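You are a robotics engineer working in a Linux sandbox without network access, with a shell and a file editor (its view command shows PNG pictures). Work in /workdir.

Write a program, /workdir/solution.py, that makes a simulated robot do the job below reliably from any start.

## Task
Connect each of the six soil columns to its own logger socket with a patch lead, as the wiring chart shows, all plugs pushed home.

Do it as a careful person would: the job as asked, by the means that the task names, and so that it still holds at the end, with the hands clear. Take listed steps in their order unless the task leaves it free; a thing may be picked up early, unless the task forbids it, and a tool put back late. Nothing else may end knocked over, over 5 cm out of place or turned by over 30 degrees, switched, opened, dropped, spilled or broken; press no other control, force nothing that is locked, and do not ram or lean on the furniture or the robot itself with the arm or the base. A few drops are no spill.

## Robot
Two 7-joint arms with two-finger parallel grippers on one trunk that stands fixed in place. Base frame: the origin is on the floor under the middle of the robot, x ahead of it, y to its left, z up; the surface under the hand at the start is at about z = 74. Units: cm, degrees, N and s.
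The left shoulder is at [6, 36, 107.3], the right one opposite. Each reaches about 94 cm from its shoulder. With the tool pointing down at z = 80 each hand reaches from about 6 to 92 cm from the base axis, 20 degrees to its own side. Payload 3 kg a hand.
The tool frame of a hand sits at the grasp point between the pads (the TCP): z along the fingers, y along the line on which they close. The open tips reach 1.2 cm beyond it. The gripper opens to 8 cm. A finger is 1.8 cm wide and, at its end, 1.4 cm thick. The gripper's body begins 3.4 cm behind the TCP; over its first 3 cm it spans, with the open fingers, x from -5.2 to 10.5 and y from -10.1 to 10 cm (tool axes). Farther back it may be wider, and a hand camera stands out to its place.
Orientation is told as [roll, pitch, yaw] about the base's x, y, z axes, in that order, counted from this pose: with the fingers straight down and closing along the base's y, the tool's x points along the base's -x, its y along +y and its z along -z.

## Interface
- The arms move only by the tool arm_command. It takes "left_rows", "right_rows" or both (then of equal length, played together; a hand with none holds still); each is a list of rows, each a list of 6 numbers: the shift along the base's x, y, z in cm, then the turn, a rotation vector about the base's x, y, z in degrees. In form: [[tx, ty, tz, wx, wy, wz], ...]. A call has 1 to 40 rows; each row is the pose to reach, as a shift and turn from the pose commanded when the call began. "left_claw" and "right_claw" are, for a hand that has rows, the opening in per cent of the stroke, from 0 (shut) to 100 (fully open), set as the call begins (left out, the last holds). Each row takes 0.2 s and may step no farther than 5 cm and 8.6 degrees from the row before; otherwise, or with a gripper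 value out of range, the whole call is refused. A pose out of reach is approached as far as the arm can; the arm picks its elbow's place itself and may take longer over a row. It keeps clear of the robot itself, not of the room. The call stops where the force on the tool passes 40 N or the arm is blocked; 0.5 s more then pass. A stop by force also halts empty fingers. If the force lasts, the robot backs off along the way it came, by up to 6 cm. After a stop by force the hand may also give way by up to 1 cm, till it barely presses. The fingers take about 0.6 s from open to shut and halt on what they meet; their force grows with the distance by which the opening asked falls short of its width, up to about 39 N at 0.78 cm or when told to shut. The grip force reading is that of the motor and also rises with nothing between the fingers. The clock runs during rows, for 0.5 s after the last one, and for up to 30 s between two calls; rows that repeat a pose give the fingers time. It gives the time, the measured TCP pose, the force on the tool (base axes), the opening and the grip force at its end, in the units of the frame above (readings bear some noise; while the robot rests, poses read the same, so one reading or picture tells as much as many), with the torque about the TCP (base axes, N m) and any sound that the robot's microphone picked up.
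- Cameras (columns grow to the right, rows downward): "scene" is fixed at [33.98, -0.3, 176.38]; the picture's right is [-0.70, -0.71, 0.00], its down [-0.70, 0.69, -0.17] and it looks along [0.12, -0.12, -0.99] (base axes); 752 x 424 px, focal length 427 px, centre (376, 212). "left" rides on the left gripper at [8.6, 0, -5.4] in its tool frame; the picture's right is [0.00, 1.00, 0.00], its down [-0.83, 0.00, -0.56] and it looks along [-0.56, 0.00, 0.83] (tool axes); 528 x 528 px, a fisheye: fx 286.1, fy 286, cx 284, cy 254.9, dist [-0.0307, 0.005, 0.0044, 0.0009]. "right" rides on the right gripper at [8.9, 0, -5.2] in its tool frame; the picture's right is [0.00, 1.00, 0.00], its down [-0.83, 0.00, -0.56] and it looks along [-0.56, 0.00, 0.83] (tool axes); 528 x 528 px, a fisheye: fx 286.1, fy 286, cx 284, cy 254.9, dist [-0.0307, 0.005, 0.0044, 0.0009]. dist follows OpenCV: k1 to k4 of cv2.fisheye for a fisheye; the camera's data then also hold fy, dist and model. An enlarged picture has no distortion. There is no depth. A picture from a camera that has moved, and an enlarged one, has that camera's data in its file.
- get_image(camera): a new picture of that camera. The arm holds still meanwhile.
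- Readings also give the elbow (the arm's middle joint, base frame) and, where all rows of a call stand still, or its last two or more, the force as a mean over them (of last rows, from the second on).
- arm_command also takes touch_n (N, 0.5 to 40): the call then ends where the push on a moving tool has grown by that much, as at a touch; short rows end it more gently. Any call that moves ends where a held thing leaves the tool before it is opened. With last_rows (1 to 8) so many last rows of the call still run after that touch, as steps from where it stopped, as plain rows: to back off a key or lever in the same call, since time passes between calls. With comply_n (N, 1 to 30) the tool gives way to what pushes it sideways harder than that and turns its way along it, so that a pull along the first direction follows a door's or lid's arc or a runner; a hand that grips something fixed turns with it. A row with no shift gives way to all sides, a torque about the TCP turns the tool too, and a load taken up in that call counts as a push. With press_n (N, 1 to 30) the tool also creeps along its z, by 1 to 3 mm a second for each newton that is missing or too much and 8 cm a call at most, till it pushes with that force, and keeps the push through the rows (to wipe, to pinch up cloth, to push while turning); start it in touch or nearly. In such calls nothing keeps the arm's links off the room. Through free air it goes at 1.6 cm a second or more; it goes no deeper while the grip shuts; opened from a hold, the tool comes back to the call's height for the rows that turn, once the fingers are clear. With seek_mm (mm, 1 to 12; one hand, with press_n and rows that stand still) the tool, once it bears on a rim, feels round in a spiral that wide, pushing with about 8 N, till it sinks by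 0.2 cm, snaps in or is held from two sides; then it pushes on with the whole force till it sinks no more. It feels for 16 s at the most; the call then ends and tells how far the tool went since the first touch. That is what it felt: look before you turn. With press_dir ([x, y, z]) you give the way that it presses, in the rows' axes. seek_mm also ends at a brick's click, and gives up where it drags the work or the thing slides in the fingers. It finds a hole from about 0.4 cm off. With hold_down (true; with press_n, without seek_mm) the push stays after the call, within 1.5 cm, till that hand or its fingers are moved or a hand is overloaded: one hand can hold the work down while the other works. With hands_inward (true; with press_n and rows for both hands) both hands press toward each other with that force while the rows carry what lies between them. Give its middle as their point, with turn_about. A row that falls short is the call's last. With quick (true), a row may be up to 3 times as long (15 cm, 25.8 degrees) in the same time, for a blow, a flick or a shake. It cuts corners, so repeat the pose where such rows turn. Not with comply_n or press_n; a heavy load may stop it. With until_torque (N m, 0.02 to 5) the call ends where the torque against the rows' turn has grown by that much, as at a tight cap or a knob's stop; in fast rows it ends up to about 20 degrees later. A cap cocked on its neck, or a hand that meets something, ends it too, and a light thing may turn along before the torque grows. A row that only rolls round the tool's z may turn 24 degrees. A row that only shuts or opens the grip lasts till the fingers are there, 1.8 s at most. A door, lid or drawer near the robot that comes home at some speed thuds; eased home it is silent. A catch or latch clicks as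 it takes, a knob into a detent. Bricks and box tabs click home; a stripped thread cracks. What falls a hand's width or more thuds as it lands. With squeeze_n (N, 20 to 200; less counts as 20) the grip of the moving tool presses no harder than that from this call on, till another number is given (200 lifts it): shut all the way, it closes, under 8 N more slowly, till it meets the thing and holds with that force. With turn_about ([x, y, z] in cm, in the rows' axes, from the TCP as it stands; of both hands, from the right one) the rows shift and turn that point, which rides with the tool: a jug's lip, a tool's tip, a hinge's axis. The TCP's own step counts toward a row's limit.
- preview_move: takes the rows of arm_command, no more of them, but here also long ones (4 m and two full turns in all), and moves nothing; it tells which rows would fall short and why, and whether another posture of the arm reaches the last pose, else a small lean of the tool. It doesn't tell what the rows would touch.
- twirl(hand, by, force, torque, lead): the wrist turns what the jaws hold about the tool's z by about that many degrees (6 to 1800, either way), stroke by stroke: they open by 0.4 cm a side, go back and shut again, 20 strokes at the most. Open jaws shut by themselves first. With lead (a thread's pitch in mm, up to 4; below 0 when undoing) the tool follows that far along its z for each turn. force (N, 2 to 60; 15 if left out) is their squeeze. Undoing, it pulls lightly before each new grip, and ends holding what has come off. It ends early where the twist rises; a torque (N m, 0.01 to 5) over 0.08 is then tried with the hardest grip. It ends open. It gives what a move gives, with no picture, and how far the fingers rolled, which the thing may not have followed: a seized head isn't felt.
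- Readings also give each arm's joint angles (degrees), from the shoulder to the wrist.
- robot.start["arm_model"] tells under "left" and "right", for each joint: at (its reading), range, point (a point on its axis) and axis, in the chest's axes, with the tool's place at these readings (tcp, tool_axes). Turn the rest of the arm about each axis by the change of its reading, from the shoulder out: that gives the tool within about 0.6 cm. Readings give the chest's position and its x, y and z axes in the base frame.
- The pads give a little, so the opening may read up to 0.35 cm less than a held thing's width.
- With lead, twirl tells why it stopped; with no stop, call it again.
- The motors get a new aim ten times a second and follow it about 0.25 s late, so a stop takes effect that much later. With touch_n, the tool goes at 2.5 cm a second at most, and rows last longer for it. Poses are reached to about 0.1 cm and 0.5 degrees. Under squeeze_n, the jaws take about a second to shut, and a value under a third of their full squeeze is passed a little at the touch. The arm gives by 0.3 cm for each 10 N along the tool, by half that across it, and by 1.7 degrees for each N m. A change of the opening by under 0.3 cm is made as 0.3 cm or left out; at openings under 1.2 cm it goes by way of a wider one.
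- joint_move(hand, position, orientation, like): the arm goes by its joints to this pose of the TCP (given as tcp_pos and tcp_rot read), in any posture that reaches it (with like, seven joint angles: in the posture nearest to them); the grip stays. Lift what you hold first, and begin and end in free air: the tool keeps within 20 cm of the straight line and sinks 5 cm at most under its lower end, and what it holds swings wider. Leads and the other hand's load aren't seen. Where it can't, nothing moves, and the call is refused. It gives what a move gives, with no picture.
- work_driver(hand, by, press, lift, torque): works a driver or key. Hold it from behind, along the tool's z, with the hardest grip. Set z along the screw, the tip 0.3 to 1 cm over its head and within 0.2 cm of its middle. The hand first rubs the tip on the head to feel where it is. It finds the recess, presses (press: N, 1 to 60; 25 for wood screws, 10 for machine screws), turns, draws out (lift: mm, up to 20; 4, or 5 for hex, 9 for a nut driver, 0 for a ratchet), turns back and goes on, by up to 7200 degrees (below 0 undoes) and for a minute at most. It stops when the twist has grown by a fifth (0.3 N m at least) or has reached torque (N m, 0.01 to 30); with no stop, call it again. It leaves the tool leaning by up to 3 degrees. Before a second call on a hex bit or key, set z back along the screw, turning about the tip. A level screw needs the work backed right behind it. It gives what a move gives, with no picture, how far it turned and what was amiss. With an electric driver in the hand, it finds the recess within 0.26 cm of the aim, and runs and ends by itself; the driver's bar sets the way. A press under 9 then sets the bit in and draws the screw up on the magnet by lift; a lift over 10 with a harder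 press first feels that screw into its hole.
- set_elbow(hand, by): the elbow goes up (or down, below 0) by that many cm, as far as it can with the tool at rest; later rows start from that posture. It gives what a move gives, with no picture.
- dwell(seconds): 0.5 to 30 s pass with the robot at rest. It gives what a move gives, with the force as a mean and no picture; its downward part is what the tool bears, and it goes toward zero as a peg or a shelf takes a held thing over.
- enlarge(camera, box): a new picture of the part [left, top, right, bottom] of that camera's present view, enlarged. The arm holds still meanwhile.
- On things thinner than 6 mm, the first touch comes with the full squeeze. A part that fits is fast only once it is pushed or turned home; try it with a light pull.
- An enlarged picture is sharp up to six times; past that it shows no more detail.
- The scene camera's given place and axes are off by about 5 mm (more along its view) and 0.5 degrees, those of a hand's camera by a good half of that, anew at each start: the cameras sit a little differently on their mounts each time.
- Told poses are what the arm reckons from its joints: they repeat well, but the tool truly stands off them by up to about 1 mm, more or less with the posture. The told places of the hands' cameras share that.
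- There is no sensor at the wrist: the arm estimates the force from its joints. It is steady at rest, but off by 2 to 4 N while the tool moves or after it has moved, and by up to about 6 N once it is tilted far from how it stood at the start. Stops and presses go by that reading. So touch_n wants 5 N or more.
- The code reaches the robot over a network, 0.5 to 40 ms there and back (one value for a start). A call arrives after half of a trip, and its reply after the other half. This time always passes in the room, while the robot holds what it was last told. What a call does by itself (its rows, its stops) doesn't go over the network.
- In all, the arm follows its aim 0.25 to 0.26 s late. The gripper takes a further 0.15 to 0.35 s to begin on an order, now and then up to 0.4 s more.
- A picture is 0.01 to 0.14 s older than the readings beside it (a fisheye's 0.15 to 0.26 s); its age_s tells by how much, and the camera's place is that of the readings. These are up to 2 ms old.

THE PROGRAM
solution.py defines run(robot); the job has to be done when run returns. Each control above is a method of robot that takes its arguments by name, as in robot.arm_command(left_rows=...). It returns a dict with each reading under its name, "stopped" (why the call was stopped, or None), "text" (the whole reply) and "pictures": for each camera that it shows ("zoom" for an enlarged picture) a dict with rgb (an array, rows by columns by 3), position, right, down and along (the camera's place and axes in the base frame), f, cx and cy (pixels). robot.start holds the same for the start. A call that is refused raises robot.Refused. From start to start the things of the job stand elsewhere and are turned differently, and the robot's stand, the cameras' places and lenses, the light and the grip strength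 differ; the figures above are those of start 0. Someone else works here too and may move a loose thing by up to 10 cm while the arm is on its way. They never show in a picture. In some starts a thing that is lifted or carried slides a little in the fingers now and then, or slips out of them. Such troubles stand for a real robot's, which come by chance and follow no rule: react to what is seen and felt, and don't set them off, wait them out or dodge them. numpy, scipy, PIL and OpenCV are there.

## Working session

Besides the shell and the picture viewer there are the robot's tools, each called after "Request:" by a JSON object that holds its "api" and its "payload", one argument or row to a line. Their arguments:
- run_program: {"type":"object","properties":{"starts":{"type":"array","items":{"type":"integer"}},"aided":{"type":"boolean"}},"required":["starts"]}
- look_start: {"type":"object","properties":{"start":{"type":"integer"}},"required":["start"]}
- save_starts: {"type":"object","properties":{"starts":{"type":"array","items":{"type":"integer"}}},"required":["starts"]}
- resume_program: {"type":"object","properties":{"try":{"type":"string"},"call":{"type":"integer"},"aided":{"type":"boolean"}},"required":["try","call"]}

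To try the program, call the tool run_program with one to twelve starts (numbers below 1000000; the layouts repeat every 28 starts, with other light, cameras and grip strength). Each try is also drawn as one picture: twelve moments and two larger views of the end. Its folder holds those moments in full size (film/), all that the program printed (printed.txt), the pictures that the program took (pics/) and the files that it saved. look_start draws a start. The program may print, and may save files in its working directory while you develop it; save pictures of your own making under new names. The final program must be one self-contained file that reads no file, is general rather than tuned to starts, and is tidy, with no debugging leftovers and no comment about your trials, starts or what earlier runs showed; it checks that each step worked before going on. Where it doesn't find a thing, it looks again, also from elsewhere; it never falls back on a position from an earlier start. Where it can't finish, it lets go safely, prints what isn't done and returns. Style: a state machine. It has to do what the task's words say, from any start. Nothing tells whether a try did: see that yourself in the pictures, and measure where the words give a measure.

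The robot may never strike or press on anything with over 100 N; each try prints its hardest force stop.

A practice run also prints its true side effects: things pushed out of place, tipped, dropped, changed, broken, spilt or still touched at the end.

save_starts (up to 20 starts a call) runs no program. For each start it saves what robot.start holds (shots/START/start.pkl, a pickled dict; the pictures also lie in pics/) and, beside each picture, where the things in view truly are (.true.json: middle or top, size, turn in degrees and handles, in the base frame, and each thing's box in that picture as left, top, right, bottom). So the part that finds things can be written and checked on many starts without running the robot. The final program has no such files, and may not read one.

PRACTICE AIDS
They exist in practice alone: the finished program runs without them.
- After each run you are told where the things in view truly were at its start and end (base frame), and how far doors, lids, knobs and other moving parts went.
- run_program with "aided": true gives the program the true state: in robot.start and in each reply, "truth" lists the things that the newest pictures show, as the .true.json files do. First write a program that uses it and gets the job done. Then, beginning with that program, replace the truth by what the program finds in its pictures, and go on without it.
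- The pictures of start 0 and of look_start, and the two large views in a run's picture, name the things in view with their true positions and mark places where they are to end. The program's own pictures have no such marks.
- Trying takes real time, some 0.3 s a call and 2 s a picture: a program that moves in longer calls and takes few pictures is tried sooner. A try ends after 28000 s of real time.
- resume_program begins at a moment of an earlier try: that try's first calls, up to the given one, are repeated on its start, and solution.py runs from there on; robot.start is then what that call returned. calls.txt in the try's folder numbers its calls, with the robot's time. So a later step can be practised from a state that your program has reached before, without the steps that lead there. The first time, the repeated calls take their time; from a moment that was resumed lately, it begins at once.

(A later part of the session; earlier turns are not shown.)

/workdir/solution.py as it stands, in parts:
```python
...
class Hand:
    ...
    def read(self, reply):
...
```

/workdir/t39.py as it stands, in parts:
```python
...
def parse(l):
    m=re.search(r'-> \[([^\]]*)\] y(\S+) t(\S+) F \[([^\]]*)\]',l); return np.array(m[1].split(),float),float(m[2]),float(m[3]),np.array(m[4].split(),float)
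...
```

```bash
cd /workdir && ls && wc -l src/* solution.py && python3 build.py dev.py && python3 -c "import ast;ast.parse(open('solution.py').read())" && cat src/d_job.py
```

```text
ba0.pkl
build.py
dev.py
e1.py
e2.py
e3.py
e4.py
e5.py
e6.py
e7.py
ed.py
first.pkl
fit0.npy
fit1.npy
gcl.py
gf.py
lay.py
lg.py
lib0.py
mont.py
mv0.py
o1
o2
off.py
pics
rig.pkl
runs
sh.py
sh2.py
shots
solution.py
src
src_old1
src_old2
src_old3
src_run018
src_run019
src_run020
src_run021
st.py
start0
t1.py
t10.py
t11.py
t12.py
t13.py
t14.py
t15.py
t16.py
t17.py
t18.py
t19.py
t2.py
t20.py
t21.py
t22.py
t23.py
t24.py
t25.py
t26.py
t27.py
t28.py
t29.py
t3.py
t30.py
t31.py
t32.py
t33.py
t34.py
t35.py
t36.py
t37.py
t38.py
t39.py
t4.py
t40.py
t41.py
t5.py
t6.py
t7.py
t8.py
t9.py
v
x1.py
   342 src/a_base.py
   186 src/b_rig.py
   260 src/c_map.py
   691 src/d_job.py
  1561 solution.py
  3040 total
1562 lines


def grip_pose(plug, lift=0.15):
    """The hand's pose that takes a plug with the fingertips that far over its underside."""
    axis, rise = direction(plug.yaw, plug.pitch), tip_drop(GRIP_TILT) + lift - BODY_HALF_WIDTH
    return Pose(plug.xyz - GRIP_BACK * axis + rise * cross_axes(axis)[1], plug.yaw, GRIP_TILT + min(plug.pitch + 9.0, 0.0))


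def cable_pose(spot, yaw, tilt):
    """The hand's pose that takes a cable with the fingertips on the bench."""
    return Pose(np.r_[spot.xyz[:2], BENCH_Z + tip_drop(tilt)], yaw, tilt)


def total_score(plugs):
    return sum(plug.score for plug in plugs)


def cable_gap(skew):
    """The opening that fits over a cable which runs at this angle to the fingers' faces."""
    return 1.4 + 2.0 * FINGER_HALF_WIDTH * np.tan(np.radians(abs(skew)))


def lie_side_by_side(first, second):
    along, across = (abs((second.xyz - first.xyz) @ heading(first.yaw + turn)) for turn in (0.0, 90.0))
    return along < 2.0 and across < 2.6


def finger_room(bench, plug, aside):
    """The cells that the open fingers sweep beside a plug, with the hand that far to its left."""
    middle = plug.xyz + aside * heading(plug.yaw + 90.0) - 0.3 * UP
    return (bench.patch(middle, plug.yaw, (-1.7, 0.5), OPEN_GAP / 2 + FINGER_THICKNESS + 0.1)
            & ~bench.patch(plug.xyz, plug.yaw, (-2.4, 1.6), 0.8, 0.6))


def best_aside(bench, plug):
    """How far to a plug's left the hand goes down so that the fingers keep off other things."""
    def trouble(aside):
        room = finger_room(bench, plug, aside)
        return 4.0 * bench.area(room & bench.bodies) + bench.area(room & bench.coloured) + 0.2 * abs(aside)

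    return min((0.0, -0.35, 0.35), key=trouble)


def is_covered(bench, strands, plug):
    """Whether one of these strands lies over the plug's rear, or some other plug lies where a finger has to go."""
    over = strands & bench.patch(plug.xyz, plug.yaw, (-1.4, 0.5), 0.4, 0.3)
    return bench.area(over) > 0.2 or bench.area(bench.bodies & finger_room(bench, plug, best_aside(bench, plug))) > 0.3


class Job:
    """The state machine: each state does one step and returns the next state, or None at the end."""

    MAX_STEPS, MAX_TURNS, MAX_SETBACKS_PER_TURN, MAX_RESEATS = 400, 3, 6, 3

    def __init__(self, robot):
        self.robot = robot
        self.hands = [Hand(robot, name) for name in SIDE]
        self.hand = self.hands[0]
        self.rig = None
        self.chart = {}  # column's socket -> logger socket
        self.wiring = {}  # lead's colour -> its two sockets, in working order
        self.plugged = {}  # socket -> colour of the plug that sits in it
        self.proud = {}  # socket -> how far its plug stands short of home
        self.home_marks = {}  # socket -> the hand that saw its plug home, and where
        self.reseats = Counter()
        self.lost_turns = Counter()  # lead's colour -> how often it was put off
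        self.last_seen = {}  # lead's colour -> where along the bench it lay
        self.colour = self.socket = self.plug = self.bench = None
        self.loose = []  # the present lead's plugs that lie on the bench
        self.strands = None  # the cells of the map that show cables which may lie over them
        self.snapped = set()  # the sockets whose plugs were heard to snap in
        self.seated = False
        self.misses = Counter()  # hand -> its failed picks since the plug was last moved
        self.bad_spots = []
        self.setbacks = self.hauls = 0

    def run(self):
        state = self.calibrate
        for _ in range(self.MAX_STEPS):
            try:
                state = state()
            except (Setback, self.robot.Refused) as trouble:
                print(f"Setback: {trouble}")
                state = self.recover if self.wiring else None
            if state is None:
                break
        self.finish()

    # Getting to know the rig

    def calibrate(self):
        for hand in self.hands:
            for shift in ([0, 0, 0], [-12, 0, 3], [0, 10 * hand.side, 0], [-8, 0, -8]):
                hand.move(hand.shifted(shift), gap=FULL_GAP)
                error, share = measure_mount(hand)
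                if share > 0.55:
                    hand.mount_error = error
                    break
        return self.find_rig

    def find_rig(self):
        for ahead, aside in ((None, None), (58.0, 20.0), (66.0, 32.0), (48.0, 20.0)):
            for hand in self.hands if ahead else ():
                hand.travel(Pose(np.array([ahead, aside * hand.side, 110.0]), 0.0, 0.0))
            glimpse = find_logger([hand.look() for hand in self.hands])
            if glimpse:
                self.rig = find_logger([self.view_from(hand, glimpse.pose(-5.0, 10.0 * hand.side, 31.0, tilt=15.0))
                                        for hand in self.hands[::-1]]) or glimpse
                return self.measure_rig
        raise Setback("the logger is not to be seen")

    def measure_rig(self):
        for u, w, places in ((-11.0, 10.0, (6.0, 24.0)), (-9.0, 8.0, (3.0, 15.0, 28.0)), (-13.0, 12.0, (9.0, 20.0, 31.0))):
            views = [self.view_from(hand, self.rig.pose(u, v * hand.side, w, tilt=15.0))
                     for hand in self.hands for v in places]
            rig = fit_rig(views, self.rig)
            if rig:
                self.rig = rig
                return self.read_chart
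        raise Setback("the sockets are not to be seen")

    def read_chart(self):
        """Match each column's soil to a swatch on the chart, until two clear readings agree."""
        readings = Counter()
        for u, v, w in ((-4.0, 12.0, 31.0), (-3.0, 18.0, 34.0), (-5.0, 8.0, 28.0), (-2.0, 14.0, 36.0)):
            views = {hand.side: self.view_from(hand, self.rig.pose(u, v * hand.side, w, tilt=15.0))
                     for hand in self.hands[::-1]}
            soils = [soil_colour(views[np.sign(SOCKET_V[index])], self.rig, index) for index in COLUMN_SOCKETS]
            for view in views.values():
                order, misfit, margin = match_soils(soils, read_swatches(view, self.rig))
                if misfit < 0.16 and margin > 0.08:
                    readings[order] += 1
            for order, count in readings.most_common(1):
                if count >= 2:
                    self.chart = dict(zip(COLUMN_SOCKETS, order))
                    return self.plan_wiring
        raise Setback("the wiring chart cannot be read")

    def plan_wiring(self):
        """Give each lead a column on its own side of the bench, and put the work in order.

        A connected lead bows out over the bench, so the side whose plugs reach into the middle goes first,
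        and the shortest connection, which bows out farthest, goes last. The column's end comes before
        the logger's: the lead then swings about its bend and its other plug stays put.
        """
        maps, plugs = {}, {colour: [] for colour in LEAD_HUES}
        for v in (16.0, 30.0, 5.0):
            for hand in self.hands:
                bench = self.overview(v * hand.side, hand)
                for colour in LEAD_HUES:
                    found = bench.plugs(colour)[:2]
                    if total_score(found) > total_score(plugs[colour]):
                        maps[colour], plugs[colour] = bench, found
            if all(total_score(found) > 1.0 for found in plugs.values()):
                break
        for colour in LEAD_HUES:
            self.last_seen[colour] = self.rig.local(maps[colour].middle(colour))[1] if colour in maps else 0.0
        leads = sorted(LEAD_HUES, key=self.last_seen.get)
        sides = {1: leads[3:], -1: leads[:3]}
        for side in sorted(sides, key=lambda side: min((side * self.rig.flat(plug.xyz).imag for colour in sides[side]
                                                        for plug in plugs[colour]), default=0.0)):
            inner, middle, outer = sorted((index for index in COLUMN_SOCKETS if SOCKET_V[index] * side > 0),
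                                          key=lambda index: side * SOCKET_V[index])
            for colour, column in zip(self.order_leads(sides[side], maps, plugs, inner), (inner, outer, middle)):
                self.wiring[colour] = column, self.chart[column]
        self.last_seen = {colour: 0.7 * v for colour, v in self.last_seen.items()}
        return self.choose_lead

    def order_leads(self, colours, maps, plugs, first_socket):
        """From the rig outward, and upper leads before those under them. A lead that has to be moved off
        the rig waits, if it can, until the next one has made room for it."""
        seen = [colour for colour in colours if colour in maps]
        queue = sorted(seen, key=lambda colour: -max(self.rig.flat(plug.xyz).real for plug in plugs[colour]))
        if queue and self.hugs_rig(plugs[queue[0]]):
            bends = [spot for spot in maps[queue[0]].trace(queue[0], plugs[queue[0]][0]) if abs(spot.length - LEAD_LENGTH / 2) < 1.0]
            if any(hand_clearance(self.rig, cable_pose(spot, self.rig.yaw, 18.0), [first_socket]) > 0.7 for spot in bends):
                queue[:2] = queue[1::-1]
        cover = {colour: maps[colour].crossings(colour, plugs[colour]) for colour in queue}
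        order = []
        while queue:
            order.append(min(queue, key=lambda colour: any(len(cover[colour][other]) > len(cover[other][colour]) + 2
                                                           for other in queue)))
            queue.remove(order[-1])
        return order + [colour for colour in colours if colour not in maps]

    # Connecting a lead

    def choose_lead(self):
        if any(hand.heard_pop for hand in self.hands):
            self.inspect(self.plugged)
        for index in self.to_reseat():
            self.colour, self.socket = self.plugged[index], index
            return self.reseat
        if self.setbacks >= self.MAX_SETBACKS_PER_TURN:
            self.wiring[self.colour] = self.wiring.pop(self.colour)
            self.lost_turns[self.colour] += 1
            self.start_afresh()
        for colour in self.to_connect():
            self.colour, self.socket = colour, self.open_sockets(colour)[0]
            return self.survey
        return self.check_all

    def survey(self):
        """Find the lead's loose plugs and decide whether one can be taken where it lies."""
        wanted, last, sightings = len(self.open_sockets(self.colour)), self.last_seen[self.colour], []
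        for v in last + np.copysign(1.0, last) * np.array([0.0, 12.0, -15.0, -35.0]):
            bench = self.overview(np.clip(v, -32.0, 32.0))
            plugs = self.loose_plugs(bench)[:wanted]
            sightings.append((bench, plugs))
            if len(plugs) == wanted and plugs[-1].score > 0.55 - 0.07 * len(sightings):
                break
        self.bench, self.loose = max(sightings, key=lambda sighting: total_score(sighting[1]))
        if self.loose:
            self.last_seen[self.colour] = np.mean([self.rig.flat(plug.xyz).imag for plug in self.loose])
        else:
            self.inspect({self.socket: self.colour})
            if self.socket in self.plugged:
                return self.choose_lead
        self.loose.sort(key=lambda plug: -self.rig.flat(plug.xyz).real)
        seated = [self.rig.seated_plug(index) for index in self.tethers()]
        self.strands = self.bench.others(self.colour) | self.bench.course(self.colour, seated, 0.7 * LEAD_LENGTH, 3)
        free = [plug for plug in self.loose if self.has_room(grip_pose(plug), 0.5)
                and not is_covered(self.bench, self.strands, plug) and self.hand_for(grip_pose(plug), self.home_pose(self.socket))]
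        misses = sum(self.misses.values())
        self.plug = free[misses % len(free)] if free and misses < 2 else None
        return self.pick if self.plug and (self.hauls or not self.is_hemmed_in()) else self.haul

    def pick(self):
        plug = self.plug
        hand = self.use(self.hand_for(grip_pose(plug), self.home_pose(self.socket)))
        self.misses[hand] += 1
        for _ in range(3):
            self.approach(hand.unwound(Pose(plug.xyz + 8.0 * UP - GRIP_BACK * heading(plug.yaw), plug.yaw, GRIP_TILT)), OPEN_GAP, "plug")
            bench = self.close_map(plug.xyz, 5.0)
            found = [other for other in self.loose_plugs(bench, pitches=PLUG_PITCHES) if np.linalg.norm(other.xyz - plug.xyz) < 2.5]
            if not found or found[0].score < 0.45:
                raise Setback(f"the {self.colour} plug is no longer where it was seen")
            turned, plug = abs(wrap(found[0].yaw - plug.yaw)), found[0]
            if turned < 20.0:
                break
        aside = best_aside(bench, plug)
        grip = grip_pose(plug, 0.48 if bench.area(bench.coloured & finger_room(bench, plug, aside)) > 0.1 else 0.15)
        self.grasp(Pose(grip.xyz + aside * heading(plug.yaw + 90.0), hand.yaw + wrap(plug.yaw - hand.yaw), grip.tilt),
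                   "plug", (0.95, 1.3))
        self.draw_out(plug.yaw, GRIP_BACK)
        hand.hover(4.5)
        if snagged_finger(hand, held=self.colour):
            raise Setback(f"another lead has come up with the {self.colour} plug")
        return self.carry

    def carry(self):
        hand, rig, goal = self.hand, self.rig, SOCKET_V[self.socket]
        u, v, _ = rig.local(hand.xyz)
        hand.go(Pose(rig.point(min(u, -12.0), v, 11.0), hand.yaw, GRIP_TILT), rig.pose(-11.0, goal, 11.0, tilt=GRIP_TILT),
                rig.pose(-7.5, goal, 9.5, tilt=GRIP_TILT), touch_n=GUARD_N)
        return self.insert

    def insert(self):
        """See how the plug sits in the fingers, level it, and feel its pin into the hole."""
        hand, rig, hole = self.hand, self.rig, self.rig.socket(self.socket)
        offset = GRIP_BACK * rig.inward - (tip_drop(GRIP_TILT) + 0.25 - BODY_HALF_WIDTH) * UP
        tilt = GRIP_TILT
        for _ in range(4):
            hand.go(Pose(hole - 5.0 * rig.inward - offset, rig.yaw, tilt), step=2.0, touch_n=GUARD_N)
            view = hand.look_closely(hand.xyz + offset, 55)
            (along, rise, pitch), match = fit_plug(view, hand.white, self.colour, hand.xyz + offset, hand.yaw)
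            if match < 0.25 or hand.gap < 0.9:
                raise Setback(f"the {self.colour} plug does not sit in the fingers")
            offset = offset + along * rig.inward + rise * UP
< truncated lines 362-538 >
... other in self.hands:
            if other is not hand:
                other.park()
        self.hand = hand
        return hand

    def view_from(self, hand, pose):
        self.use(hand).travel(pose)
        return hand.look()

    def overview(self, v, hand=None):
        pose = self.rig.pose(-14.0, v, 26.0, tilt=-15.0)
        hand = self.use(hand or self.hand_for(pose, bias=20.0) or self.hand)
        hand.retire(pose)
        view = hand.look()
        hand.white = bench_colour(view, self.rig)
        return BenchMap(view, self.rig, hand.white, (-33.0, 0.3), (max(v - 36.0, -52.0), min(v + 36.0, 52.0)), 0.1)

    def close_map(self, point, reach):
        u, v, _ = self.rig.local(point)
        view = self.hand.look_closely(point, 22.0 * reach)
        return BenchMap(view, self.rig, self.hand.white, (u - reach, min(u + reach, 1.0)), (v - reach, v + reach), 0.05)

    def loose_plugs(self, bench, **options):
        seated = [bench.cell_of(self.rig.seated_plug(index).xyz) for index in self.tethers()]
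        return [plug for plug in bench.plugs(self.colour, **options)
                if all(np.linalg.norm(bench.cell_of(plug.xyz) - cell) * bench.cell > 2.0 for cell in seated)]

    def approach(self, pose, gap, part):
        if not (self.has_room(pose, 0.15) and self.hand.travel(pose, gap)):
            raise Setback(f"the {self.hand.name} hand cannot get to the {self.colour} {part}")

    def grasp(self, grip, part, widths):
        hand = self.hand
        if self.socket not in self.plugged and not self.has_room(grip, 0.15):
            raise Setback(f"there is no room for the hand at the {self.colour} {part}")
        hand.go(grip._replace(xyz=grip.xyz + 3.0 * UP), touch_n=GUARD_N)
        if hand.move(grip._replace(xyz=grip.xyz + 0.4 * UP), step=0.5, touch_n=7.0):
            hand.move(grip, step=0.1, touch_n=7.0)
        if hand.xyz[2] > grip.xyz[2] + 0.35:
            raise Setback("the fingers met something on the way down")
        hand.set_gap(0.0)
        if not widths[0] < hand.gap < widths[1]:
            raise Setback(f"the fingers closed to {hand.gap} cm, not on the {self.colour} {part} alone")

    def push(self, rows, **options):
        """Push the held plug into its socket and listen for its snap."""
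        if heard(self.hand.command(rows, **options), "snap"):
            self.snapped.add(self.socket)

    def draw_out(self, yaw, length):
        """Pull a plug that is held that far behind its middle back from under any cable that crosses it."""
        hand, bench, length = self.hand, self.bench, length + BODY_HALF_LENGTH + PIN_LENGTH
        ahead = bench.patch(np.r_[hand.xyz[:2], BENCH_Z + BODY_HALF_WIDTH], yaw, (0.5, length), 0.5)
        back = hand.shifted(0.7 * UP - min(length, 9.0) * heading(yaw))
        if bench.area(ahead & self.strands) > 0.1 and self.has_room(back, 0.3):
            hand.go(back, touch_n=GUARD_N)

    def slacken(self):
        """Give way to whatever has stopped the working hand, keeping in front of the rig."""
        hand = self.hand
        pull = hand.force * [1.0, 1.0, 0.0]
        u, v, w = self.rig.local(hand.xyz + 7.0 * pull / max(np.linalg.norm(pull), 4.0))
        if hand.stopped and w > 4.0:
            hand.move(Pose(self.rig.point(np.clip(u, -26.0, -13.0), v, w), hand.yaw, hand.tilt), touch_n=GUARD_N)

    def let_go(self):
        """Lay down whatever the working hand carries and lift the fingers free. They open as wide as
        there is room for, or a springy cable would stay on the ledge over a pad."""
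        hand = self.hand
        if hand.shut and self.rig.local(hand.xyz)[2] > 3.5 and self.socket not in self.plugged:
            self.come_down(13.0)
        elif self.rig.local(hand.xyz)[2] < 3.0:
            hand.hover(RELEASE_HEIGHT)
        for _ in range(4):
            if hand.shut or hand.xyz[2] < BENCH_Z + 10.0:
                hand.set_gap(next((gap for gap in (FULL_GAP, 5.5, 3.5) if self.has_room(hand.pose, 0.1, gap)), OPEN_GAP))
                hand.hover(11.0)
            outward = snagged_finger(hand) * hand.axes[:, 1]
            if not outward.any():
                return
            self.come_down(14.0 + 6.0 * max(outward @ self.rig.inward, 0.0))
            hand.set_gap(FULL_GAP)
            hand.move(hand.shifted(6.0 * outward), touch_n=GUARD_N)
        raise Setback(f"a cable hangs on the {hand.name} hand")

    def come_down(self, distance):
        """Lower the working hand to just over the bench, at least that far in front of the rig."""
        hand = self.hand
        u, v, w = self.rig.local(hand.xyz)
        hand.move(Pose(self.rig.point(np.clip(u, -26.0, -distance), np.clip(v, -38.0, 38.0), w), hand.yaw, hand.tilt),
                  touch_n=GUARD_N)
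        hand.hover(RELEASE_HEIGHT)

    def inspect(self, expected, known_home=False):
        """Look at these sockets from above and note whether the expected plugs are in them and home.

        A plug that has just snapped in and borne on its seat is home; where it shows is the mark for later looks.
        """
        for index in sorted(expected, key=lambda index: (self.inspector(index) is not self.hand, SOCKET_V[index])):
            colour, hand = expected[index], self.use(self.inspector(index))
            reading = self.shortfall(index, colour)
            self.plugged.pop(index, None)
            self.proud.pop(index, None)
            if reading is None:
                continue
            self.plugged[index] = colour
            if known_home and abs(reading) < 0.5:
                self.home_marks[index] = hand, reading
            usual = np.median([mark for _, mark in self.home_marks.values()] or [0.0])
            short = reading - max(usual, self.home_marks.get(index, (hand, usual))[1])
            if short > 0.2:
                self.proud[index] = short
        if expected is self.plugged:
            for hand in self.hands:
                hand.heard_pop = False

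    def inspector(self, index):
        if index in self.home_marks:
            return self.home_marks[index][0]
        return self.hand_for(self.rig.pose(-5.0, SOCKET_V[index], 18.0), bias=40.0) or self.hand

    def shortfall(self, index, colour):
        """How far the plug in this socket shows short of home, or None if no such plug shows there."""
        hand, middle = self.hand, self.rig.seated_plug(index).xyz
        for u, aside in ((-5.0, 0.0), (-4.0, 4.0), (-4.0, -4.0)):
            hand.travel(self.rig.pose(u, SOCKET_V[index] + aside, 18.0))
            view = hand.look_closely(middle, 60)
            bench = BenchMap(view, self.rig, hand.white, (-6.0, 1.0), SOCKET_V[index] + np.array([-2.5, 2.5]), 0.05, SOCKET_W)
            for plug in bench.plugs(colour):
                along, across, _ = (middle - plug.xyz) @ self.rig.axes
                if abs(across) < 0.5 and abs(wrap(plug.yaw - self.rig.yaw)) < 15.0 and -0.5 < along < 1.8:
                    return along
        return None

    def cable_traces(self):
        """The present lead's cable, as spots counted from a loose plug; the trace to prefer comes first."""
        bench = self.bench
        traces = [bench.trace(self.colour, plug) for plug in self.loose]
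        for index in self.tethers():
            spots = bench.trace(self.colour, self.rig.seated_plug(index))
            traces.append([Spot(spot.xyz, spot.yaw + 180.0, LEAD_LENGTH - spot.length) for spot in spots[::-1]])
        if not self.loose:
            traces += [bench.trace(self.colour, plug) for plug in self.loose_plugs(bench, least_score=0.0)[:2]]
        return filter(None, traces)

    def choose_cable_grip(self):
        """Where and how to take the cable: at the very tip of its bend, which moves the whole lead and keeps
        its plugs apart, or else close behind one plug. None if there is no such place."""
        bench, hemmed_in, best_cost, best = self.bench, self.is_hemmed_in(), np.inf, None
        for rank, spots in enumerate(self.cable_traces()):
            for spot, clutter in zip(spots, bench.clutter(self.colour, spots)):
                if not 4.2 < spot.length < 30.0 or self.rig.flat(spot.xyz).real < BENCH_EDGE_U + 1.0:
                    continue
                by_bend = spot.length > 20.0 and len(self.loose) == 2
                toll = 15.0 * sum(np.linalg.norm((spot.xyz - bad)[:2]) < 2.0 for bad in self.bad_spots)
                toll += 12.0 * any(spot is last for last in spots[-2:] + spots[:2])
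                for skew in (0.0, -20.0, 20.0, -35.0, 35.0):
                    yaw = spot.yaw + skew
                    if by_bend:
                        trailing = bearing(sum(plug.xyz - spot.xyz for plug in self.loose))
                        cost = (0.15 * abs(abs(wrap(yaw - trailing)) - 95.0) + 0.3 * abs(spot.length - LEAD_LENGTH / 2)
                                + 5.0 * (self.hauls - 1))
                    else:
                        trailing, cost = yaw, spot.length + 5.0 * rank + 10.0 * hemmed_in
                    in_way = bench.area((np.abs(clutter @ heading(yaw)) < FINGER_HALF_WIDTH + 0.2) & (
                        np.abs(clutter @ heading(yaw + 90.0)) < cable_gap(skew) / 2 + FINGER_THICKNESS + 0.2))
                    cost += toll + 0.15 * abs(skew) + min(200.0 * in_way, 30.0) + 20.0 * in_way
                    for tilt, flip, hand in product((0.0, 10.0, 18.0), (0.0, 180.0), self.hands):
                        if cost + 0.2 * tilt >= best_cost:
                            break
                        pose = hand.unwound(cable_pose(spot, yaw + flip, tilt))
                        total = cost + 0.2 * tilt + 0.3 * (hand.strain(pose) - 50.0) + 0.02 * abs(hand.twist(pose))
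                        if total < best_cost and hand.strain(pose) < OUT_OF_REACH and self.has_room(pose, 0.5):
                            best_cost, best = total, CableGrip(hand, pose, cable_gap(skew), spot, trailing, by_bend)
        return best

    def choose_laying(self, grip, spot, trailing):
        """A place on bare bench for the trailing plug, well off the rig, from which the lead's bend neither hangs
        over the edge nor strains at its socket; and the poses between which the hand descends to lay it there."""
        bench, rig, hand, tethers = self.bench, self.rig, self.hand, self.tethers()
        length, whole = min(spot.length, LEG_LENGTH + 2.0), spot.length > 20.0 and not tethers
        u, v, yaw = (axis.ravel() for axis in np.meshgrid(
            np.arange(-26.0, -10.0, 1.25), np.arange(-38.0, 38.1, 2.0), np.arange(-120.0, 120.1, 15.0)))
        place, way, turn = u + 1j * v, np.exp(1j * np.radians(yaw)), wrap(rig.yaw + yaw - trailing)
        held, bend, socket = place - length * way, place - LEG_LENGTH * way, 1j * SOCKET_V[(tethers or [self.socket])[0]]
        others, elbow_room = bench.others(self.colour), 7.0 + 10.0 * np.sin(np.radians(np.minimum(np.abs(yaw) + 15.0, 90.0)))

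        def crowding(places):
            return (0.9 * np.maximum(places.real + elbow_room, 0.0) + 0.5 * np.maximum(-24.0 - places.real, 0.0)
                    - 0.6 * np.minimum(bench.clearance(others, places), 3.0)
                    - 0.8 * np.minimum(bench.clearance(bench.bodies & (others | (not whole)), places), 7.0))

        cost = np.max([crowding(place + 1j * aside * way) for aside in ((-3.0, 3.0) if whole else (0.0,))], axis=0)
        if whole:
            cost -= 0.2 * np.minimum(bench.clearance(others, place + RUN_UP / 2 * way), 5.0)
        cost += (0.6 if tethers else 0.3) * np.maximum(np.abs(bend - socket) - 23.0, 0.0)
        cost += 0.15 * np.maximum(15.0 - np.abs(bend - socket), 0.0)
        cost += 0.6 * (np.abs(bend.real - np.clip(bend.real, -29.0, -7.0)) + np.abs(bend.imag - np.clip(bend.imag, -46.0, 42.0)))
        cost += 0.0 if whole else 0.12 * np.abs(bend - rig.flat(spot.xyz - (LEG_LENGTH - length) * heading(trailing)))
        cost += 0.03 * np.abs(held - rig.flat(spot.xyz)) + 0.008 * np.abs(turn)
        cost += 2.0 * sum(np.abs(place - rig.flat(bad)) < 3.0 for bad in self.bad_spots)
        slack = LEAD_LENGTH - length - 4.0 if tethers else np.inf
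        height = np.minimum(length + 4.0, SOCKET_W + np.sqrt(np.maximum(slack ** 2 - np.abs(place - socket) ** 2, 12.0)))
        cost += 0.3 * np.maximum(length + 3.0 - height, 0.0)
        cost += np.maximum(np.maximum(np.abs(place - socket), np.abs(held - socket)) - slack, 0.0)
        cost[(held.real < BENCH_EDGE_U + 1.0) | (np.abs(held.imag + 1.5) > 46.5) | (np.abs(hand.twist(grip) + turn) > 160.0)] = np.inf
        home, best = self.home_pose(self.socket), (np.inf,)
        for k in np.argsort(cost):
            if cost[k] >= best[0]:
                break
            landing, back = rig.point(u[k], v[k], BODY_HALF_WIDTH), place[k] + whole * RUN_UP * way[k]
            start = Pose(rig.point(back.real, back.imag, height[k]), grip.yaw + turn[k], grip.tilt)
            end = start._replace(xyz=rig.point(held[k].real, held[k].imag, RELEASE_HEIGHT + tip_drop(grip.tilt)))
            pick = grip_pose(Plug(landing, rig.yaw + yaw[k]))
            strain = hand.strain(start, end) + min(other.strain(pick, home) for other in self.hands)
            if cost[k] + 0.1 * (strain - 100.0) < best[0] and strain < OUT_OF_REACH and self.has_room(end, 2.0):
                best = cost[k] + 0.1 * (strain - 100.0), landing, start, end
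        if len(best) == 1:
            raise Setback(f"there is no place to lay the {self.colour} plug")
        return best[1:]

    def locate_cable(self, grip, gap, spot):
        """Where a spot of the cable truly is, from two close views: it may stand well off the bench."""
        across, above = heading(spot.yaw + 90.0), grip._replace(xyz=grip.xyz + 8.0 * UP)
        beside = max((above._replace(xyz=above.xyz + aside * across) for aside in (-4.5, 4.5)),
                     key=lambda pose: (self.has_room(pose, 1.5), -self.rig.flat(pose.xyz).real))
        if not self.has_room(beside, 0.5):
            beside = beside._replace(xyz=beside.xyz + 6.0 * UP)
        heights, offsets = np.meshgrid(np.arange(0.2, 6.1, 0.15), np.arange(-1.2, 1.21, 0.05))
        places = self.bench.in_line(spot.xyz, BENCH_Z + heights.reshape(-1, 1)) + offsets.reshape(-1, 1) * across
        stretches = places[:, None] + np.linspace(-0.7, 0.7, 8)[:, None] * heading(spot.yaw)
        support = np.ones(len(places))
        for pose in (beside, above):
            self.approach(pose, gap, "cable")
            bench = self.close_map(spot.xyz, 7.0)
            cable = cv2.GaussianBlur(bench.leads[self.colour].astype(np.float32), (0, 0), 0.15 / bench.cell)
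            support *= sample(cable, bench.cell_of(stretches)).mean(axis=1)
        best = np.argmax(np.sqrt(support) - 0.04 * heights.ravel() - 0.1 * np.abs(offsets.ravel()))
        if support[best] < 0.12:
            raise Setback(f"the {self.colour} cable is no longer where it was seen")
        return places[best]


def run(robot):
    Job(robot).run()
```

```bash
cd /workdir && sed -n 228,412p src/d_job.py
```

```text
    def pick(self):
        plug = self.plug
        hand = self.use(self.hand_for(grip_pose(plug), self.home_pose(self.socket)))
        self.misses[hand] += 1
        for _ in range(3):
            self.approach(hand.unwound(Pose(plug.xyz + 8.0 * UP - GRIP_BACK * heading(plug.yaw), plug.yaw, GRIP_TILT)), OPEN_GAP, "plug")
            bench = self.close_map(plug.xyz, 5.0)
            found = [other for other in self.loose_plugs(bench, pitches=PLUG_PITCHES) if np.linalg.norm(other.xyz - plug.xyz) < 2.5]
            if not found or found[0].score < 0.45:
                raise Setback(f"the {self.colour} plug is no longer where it was seen")
            turned, plug = abs(wrap(found[0].yaw - plug.yaw)), found[0]
            if turned < 20.0:
                break
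        aside = best_aside(bench, plug)
        grip = grip_pose(plug, 0.48 if bench.area(bench.coloured & finger_room(bench, plug, aside)) > 0.1 else 0.15)
        self.grasp(Pose(grip.xyz + aside * heading(plug.yaw + 90.0), hand.yaw + wrap(plug.yaw - hand.yaw), grip.tilt),
                   "plug", (0.95, 1.3))
        self.draw_out(plug.yaw, GRIP_BACK)
        hand.hover(4.5)
        if snagged_finger(hand, held=self.colour):
            raise Setback(f"another lead has come up with the {self.colour} plug")
        return self.carry

    def carry(self):
        hand, rig, goal = self.hand, self.rig, SOCKET_V[self.socket]
        u, v, _ = rig.local(hand.xyz)
        hand.go(Pose(rig.point(min(u, -12.0), v, 11.0), hand.yaw, GRIP_TILT), rig.pose(-11.0, goal, 11.0, tilt=GRIP_TILT),
                rig.pose(-7.5, goal, 9.5, tilt=GRIP_TILT), touch_n=GUARD_N)
        return self.insert

    def insert(self):
        """See how the plug sits in the fingers, level it, and feel its pin into the hole."""
        hand, rig, hole = self.hand, self.rig, self.rig.socket(self.socket)
        offset = GRIP_BACK * rig.inward - (tip_drop(GRIP_TILT) + 0.25 - BODY_HALF_WIDTH) * UP
        tilt = GRIP_TILT
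        for _ in range(4):
            hand.go(Pose(hole - 5.0 * rig.inward - offset, rig.yaw, tilt), step=2.0, touch_n=GUARD_N)
            view = hand.look_closely(hand.xyz + offset, 55)
            (along, rise, pitch), match = fit_plug(view, hand.white, self.colour, hand.xyz + offset, hand.yaw)
            if match < 0.25 or hand.gap < 0.9:
                raise Setback(f"the {self.colour} plug does not sit in the fingers")
            offset = offset + along * rig.inward + rise * UP
            correction = np.clip(tilt + ENTRY_PITCH - pitch, 16.0, 34.0) - tilt if abs(pitch - ENTRY_PITCH) > 1.5 else 0.0
            if abs(pitch + correction) > 7.0:
                raise Setback(f"the {self.colour} plug has turned in the fingers")
            tilt, pitch = tilt + correction, pitch + correction
            offset = Rotation.from_rotvec(-correction * rig.leftward, degrees=True).apply(offset)
            if abs(correction) > 4.0:
                continue
            to_tip = offset + (BODY_HALF_LENGTH + PIN_LENGTH) * direction(rig.yaw, pitch)
            hand.go(Pose(hole - 0.7 * rig.inward - to_tip, rig.yaw, tilt), step=1.0, touch_n=GUARD_N)
            self.snapped.discard(self.socket)
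            self.push([[0.0] * 6] * 5, press_n=SEEK_N, press_dir=rig.inward.tolist(), seek_mm=6)
            if self.socket in self.snapped or rig.local(hand.xyz + to_tip)[0] > 0.5:
                return self.push_home
        raise Setback(f"the {self.colour} plug does not go in")

    def push_home(self):
        """Push a little harder each time, until the plug has snapped in and sinks no more; then ease off."""
        hand, inward = self.hand, self.rig.inward
        aim, depth = hand.xyz, PUSH_DEPTH
        for _ in range(6):
            was_in, before, goal = self.socket in self.snapped, hand.xyz, hand.xyz + depth * inward
            self.push([[*(share * (goal - aim)).tolist(), 0.0, 0.0, 0.0] for share in np.linspace(0.125, 1.0, 8)])
            aim = hand.xyz if hand.stopped else goal
            self.seated = was_in and (hand.xyz - before) @ inward < 0.05 and (hand.stopped or hand.force @ inward < -SEATED_N)
            if self.seated or hand.stopped:
                break
            depth += PUSH_GAIN * (self.socket not in self.snapped)
        hand.command([[*(hand.xyz + 0.08 * inward - aim).tolist(), 0.0, 0.0, 0.0]] * 3)
        return self.release

    def release(self):
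        self.plugged[self.socket] = self.colour
        self.let_go()
        self.inspect({self.socket: self.colour}, known_home=self.seated)
        if self.socket not in self.plugged:
            raise Setback(f"the {self.colour} plug did not stay in its socket")
        if not self.seated and not self.reseats[self.socket]:
            self.proud.setdefault(self.socket, 0.1)
        self.start_afresh()
        return self.choose_lead

    def reseat(self):
        """Take hold again of a plug that stands short of home."""
        self.reseats[self.socket] += 1
        if self.proud[self.socket] > 0.3:
            self.snapped.discard(self.socket)
        grip = self.home_pose(self.socket, self.proud[self.socket])
        hand = self.use(self.hand_for(grip) or self.hand)
        hand.retire(self.rig.pose(-12.0, SOCKET_V[self.socket], 22.0))
        self.approach(grip._replace(xyz=grip.xyz + 6.0 * UP), OPEN_GAP, "seated plug")
        self.grasp(grip, "seated plug", (0.95, 1.75))
        return self.push_home

    def haul(self):
        """Take the lead by its cable and lay an awkward plug, or both, down where the hand can get at it.

        If its bend cannot be had, a plug that is free is better taken where it lies.
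        """
        self.hauls += 1
        choice = self.choose_cable_grip()
        by_bend = choice and choice.by_bend
        if self.plug and not by_bend:
            return self.pick
        self.setbacks += 0.5
        if not by_bend and len(self.loose) == 2 and lie_side_by_side(*self.loose) and self.hauls % 2:
            return self.gather
        if not choice:
            raise Setback(f"there is no place to take the {self.colour} cable")
        if self.loose:
            self.last_seen[self.colour] = self.rig.flat(self.bench.middle(self.colour)).imag
        hand, grip, gap, spot, trailing, _ = choice
        self.bad_spots.append(spot.xyz)
        self.use(hand)
        landing, start, end = self.choose_laying(grip, spot, trailing)
        place = self.locate_cable(grip, gap, spot)
        self.grasp(grip._replace(xyz=np.r_[place[:2], max(BENCH_Z + 0.03, place[2] - 0.75) + tip_drop(grip.tilt)]),
                   "cable", (0.1, 0.6))
        pushed_bend = self.rig.flat(spot.xyz - LEG_LENGTH * heading(spot.yaw))
        if spot.length < 10.0 and (self.tethers() or pushed_bend.real > BENCH_EDGE_U):
            self.draw_out(spot.yaw, spot.length)
        u, v, _ = self.rig.local(hand.xyz)
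        heights = [8.0] if self.tethers() else [8.0, start.xyz[2] - BENCH_Z]
        hand.go(hand.shifted(4.0 * UP), *(Pose(self.rig.point(min(u, -12.0), v, w), grip.yaw, grip.tilt) for w in heights),
                start, touch_n=GUARD_N)
        self.last_seen[self.colour] = self.rig.flat(landing).imag
        self.bad_spots.append(landing)
        self.misses.clear()
        hand.move(end, touch_n=GUARD_N)
        self.slacken()
        self.let_go()
        return self.choose_lead

    def gather(self):
        """Take two plugs that lie side by side in one grip and draw their lead in, off the bench's edge."""
        first, second = self.loose
        grip = grip_pose(Plug((first.xyz + second.xyz) / 2.0, first.yaw))
        hand = self.use(self.hand_for(grip) or self.hand)
        grip = hand.unwound(grip)
        self.approach(grip._replace(xyz=grip.xyz + 8.0 * UP), OPEN_GAP + 0.3 + np.linalg.norm(first.xyz - second.xyz), "plugs")
        self.grasp(grip, "plugs", (0.95, 3.0))
        aside = np.copysign(12.0, heading(first.yaw) @ self.rig.leftward)
        v = self.last_seen[self.colour] = np.clip(self.rig.flat(grip.xyz).imag + aside, -30.0, 30.0)
        hand.go(hand.shifted(3.0 * UP), grip._replace(xyz=self.rig.point(-14.0, v, 7.0)), touch_n=GUARD_N)
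        self.let_go()
        return self.choose_lead

    # Checking and ending

    def check_all(self):
        self.inspect(self.plugged)
        return self.choose_lead if self.to_connect() or self.to_reseat() else None

    def recover(self):
        self.setbacks += 1
        self.slacken()
        self.let_go()
        return self.choose_lead

    def finish(self):
        for step in ([self.let_go] if self.wiring else []) + [hand.park for hand in self.hands]:
            try:
                step()
            except (Setback, self.robot.Refused) as trouble:
                print(f"Setback: {trouble}")
        home = self.plugged.keys() - self.proud.keys()
        undone = [index - 5 for index in COLUMN_SOCKETS if not {index, self.chart.get(index)} <= home]
        print(f"Not connected: columns {undone}, counted from the left." if undone else "All six columns are connected.")

    # Helpers

    def start_afresh(self):
        self.setbacks, self.hauls, self.bad_spots = 0, 0, []
        self.misses.clear()

    def open_sockets(self, colour):
        return [index for index in self.wiring[colour] if index not in self.plugged]

    def to_connect(self):
        return [colour for colour in self.wiring if self.open_sockets(colour) and self.lost_turns[colour] < self.MAX_TURNS]

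    def to_reseat(self):
        return [index for index in self.proud if self.reseats[index] < self.MAX_RESEATS]
```

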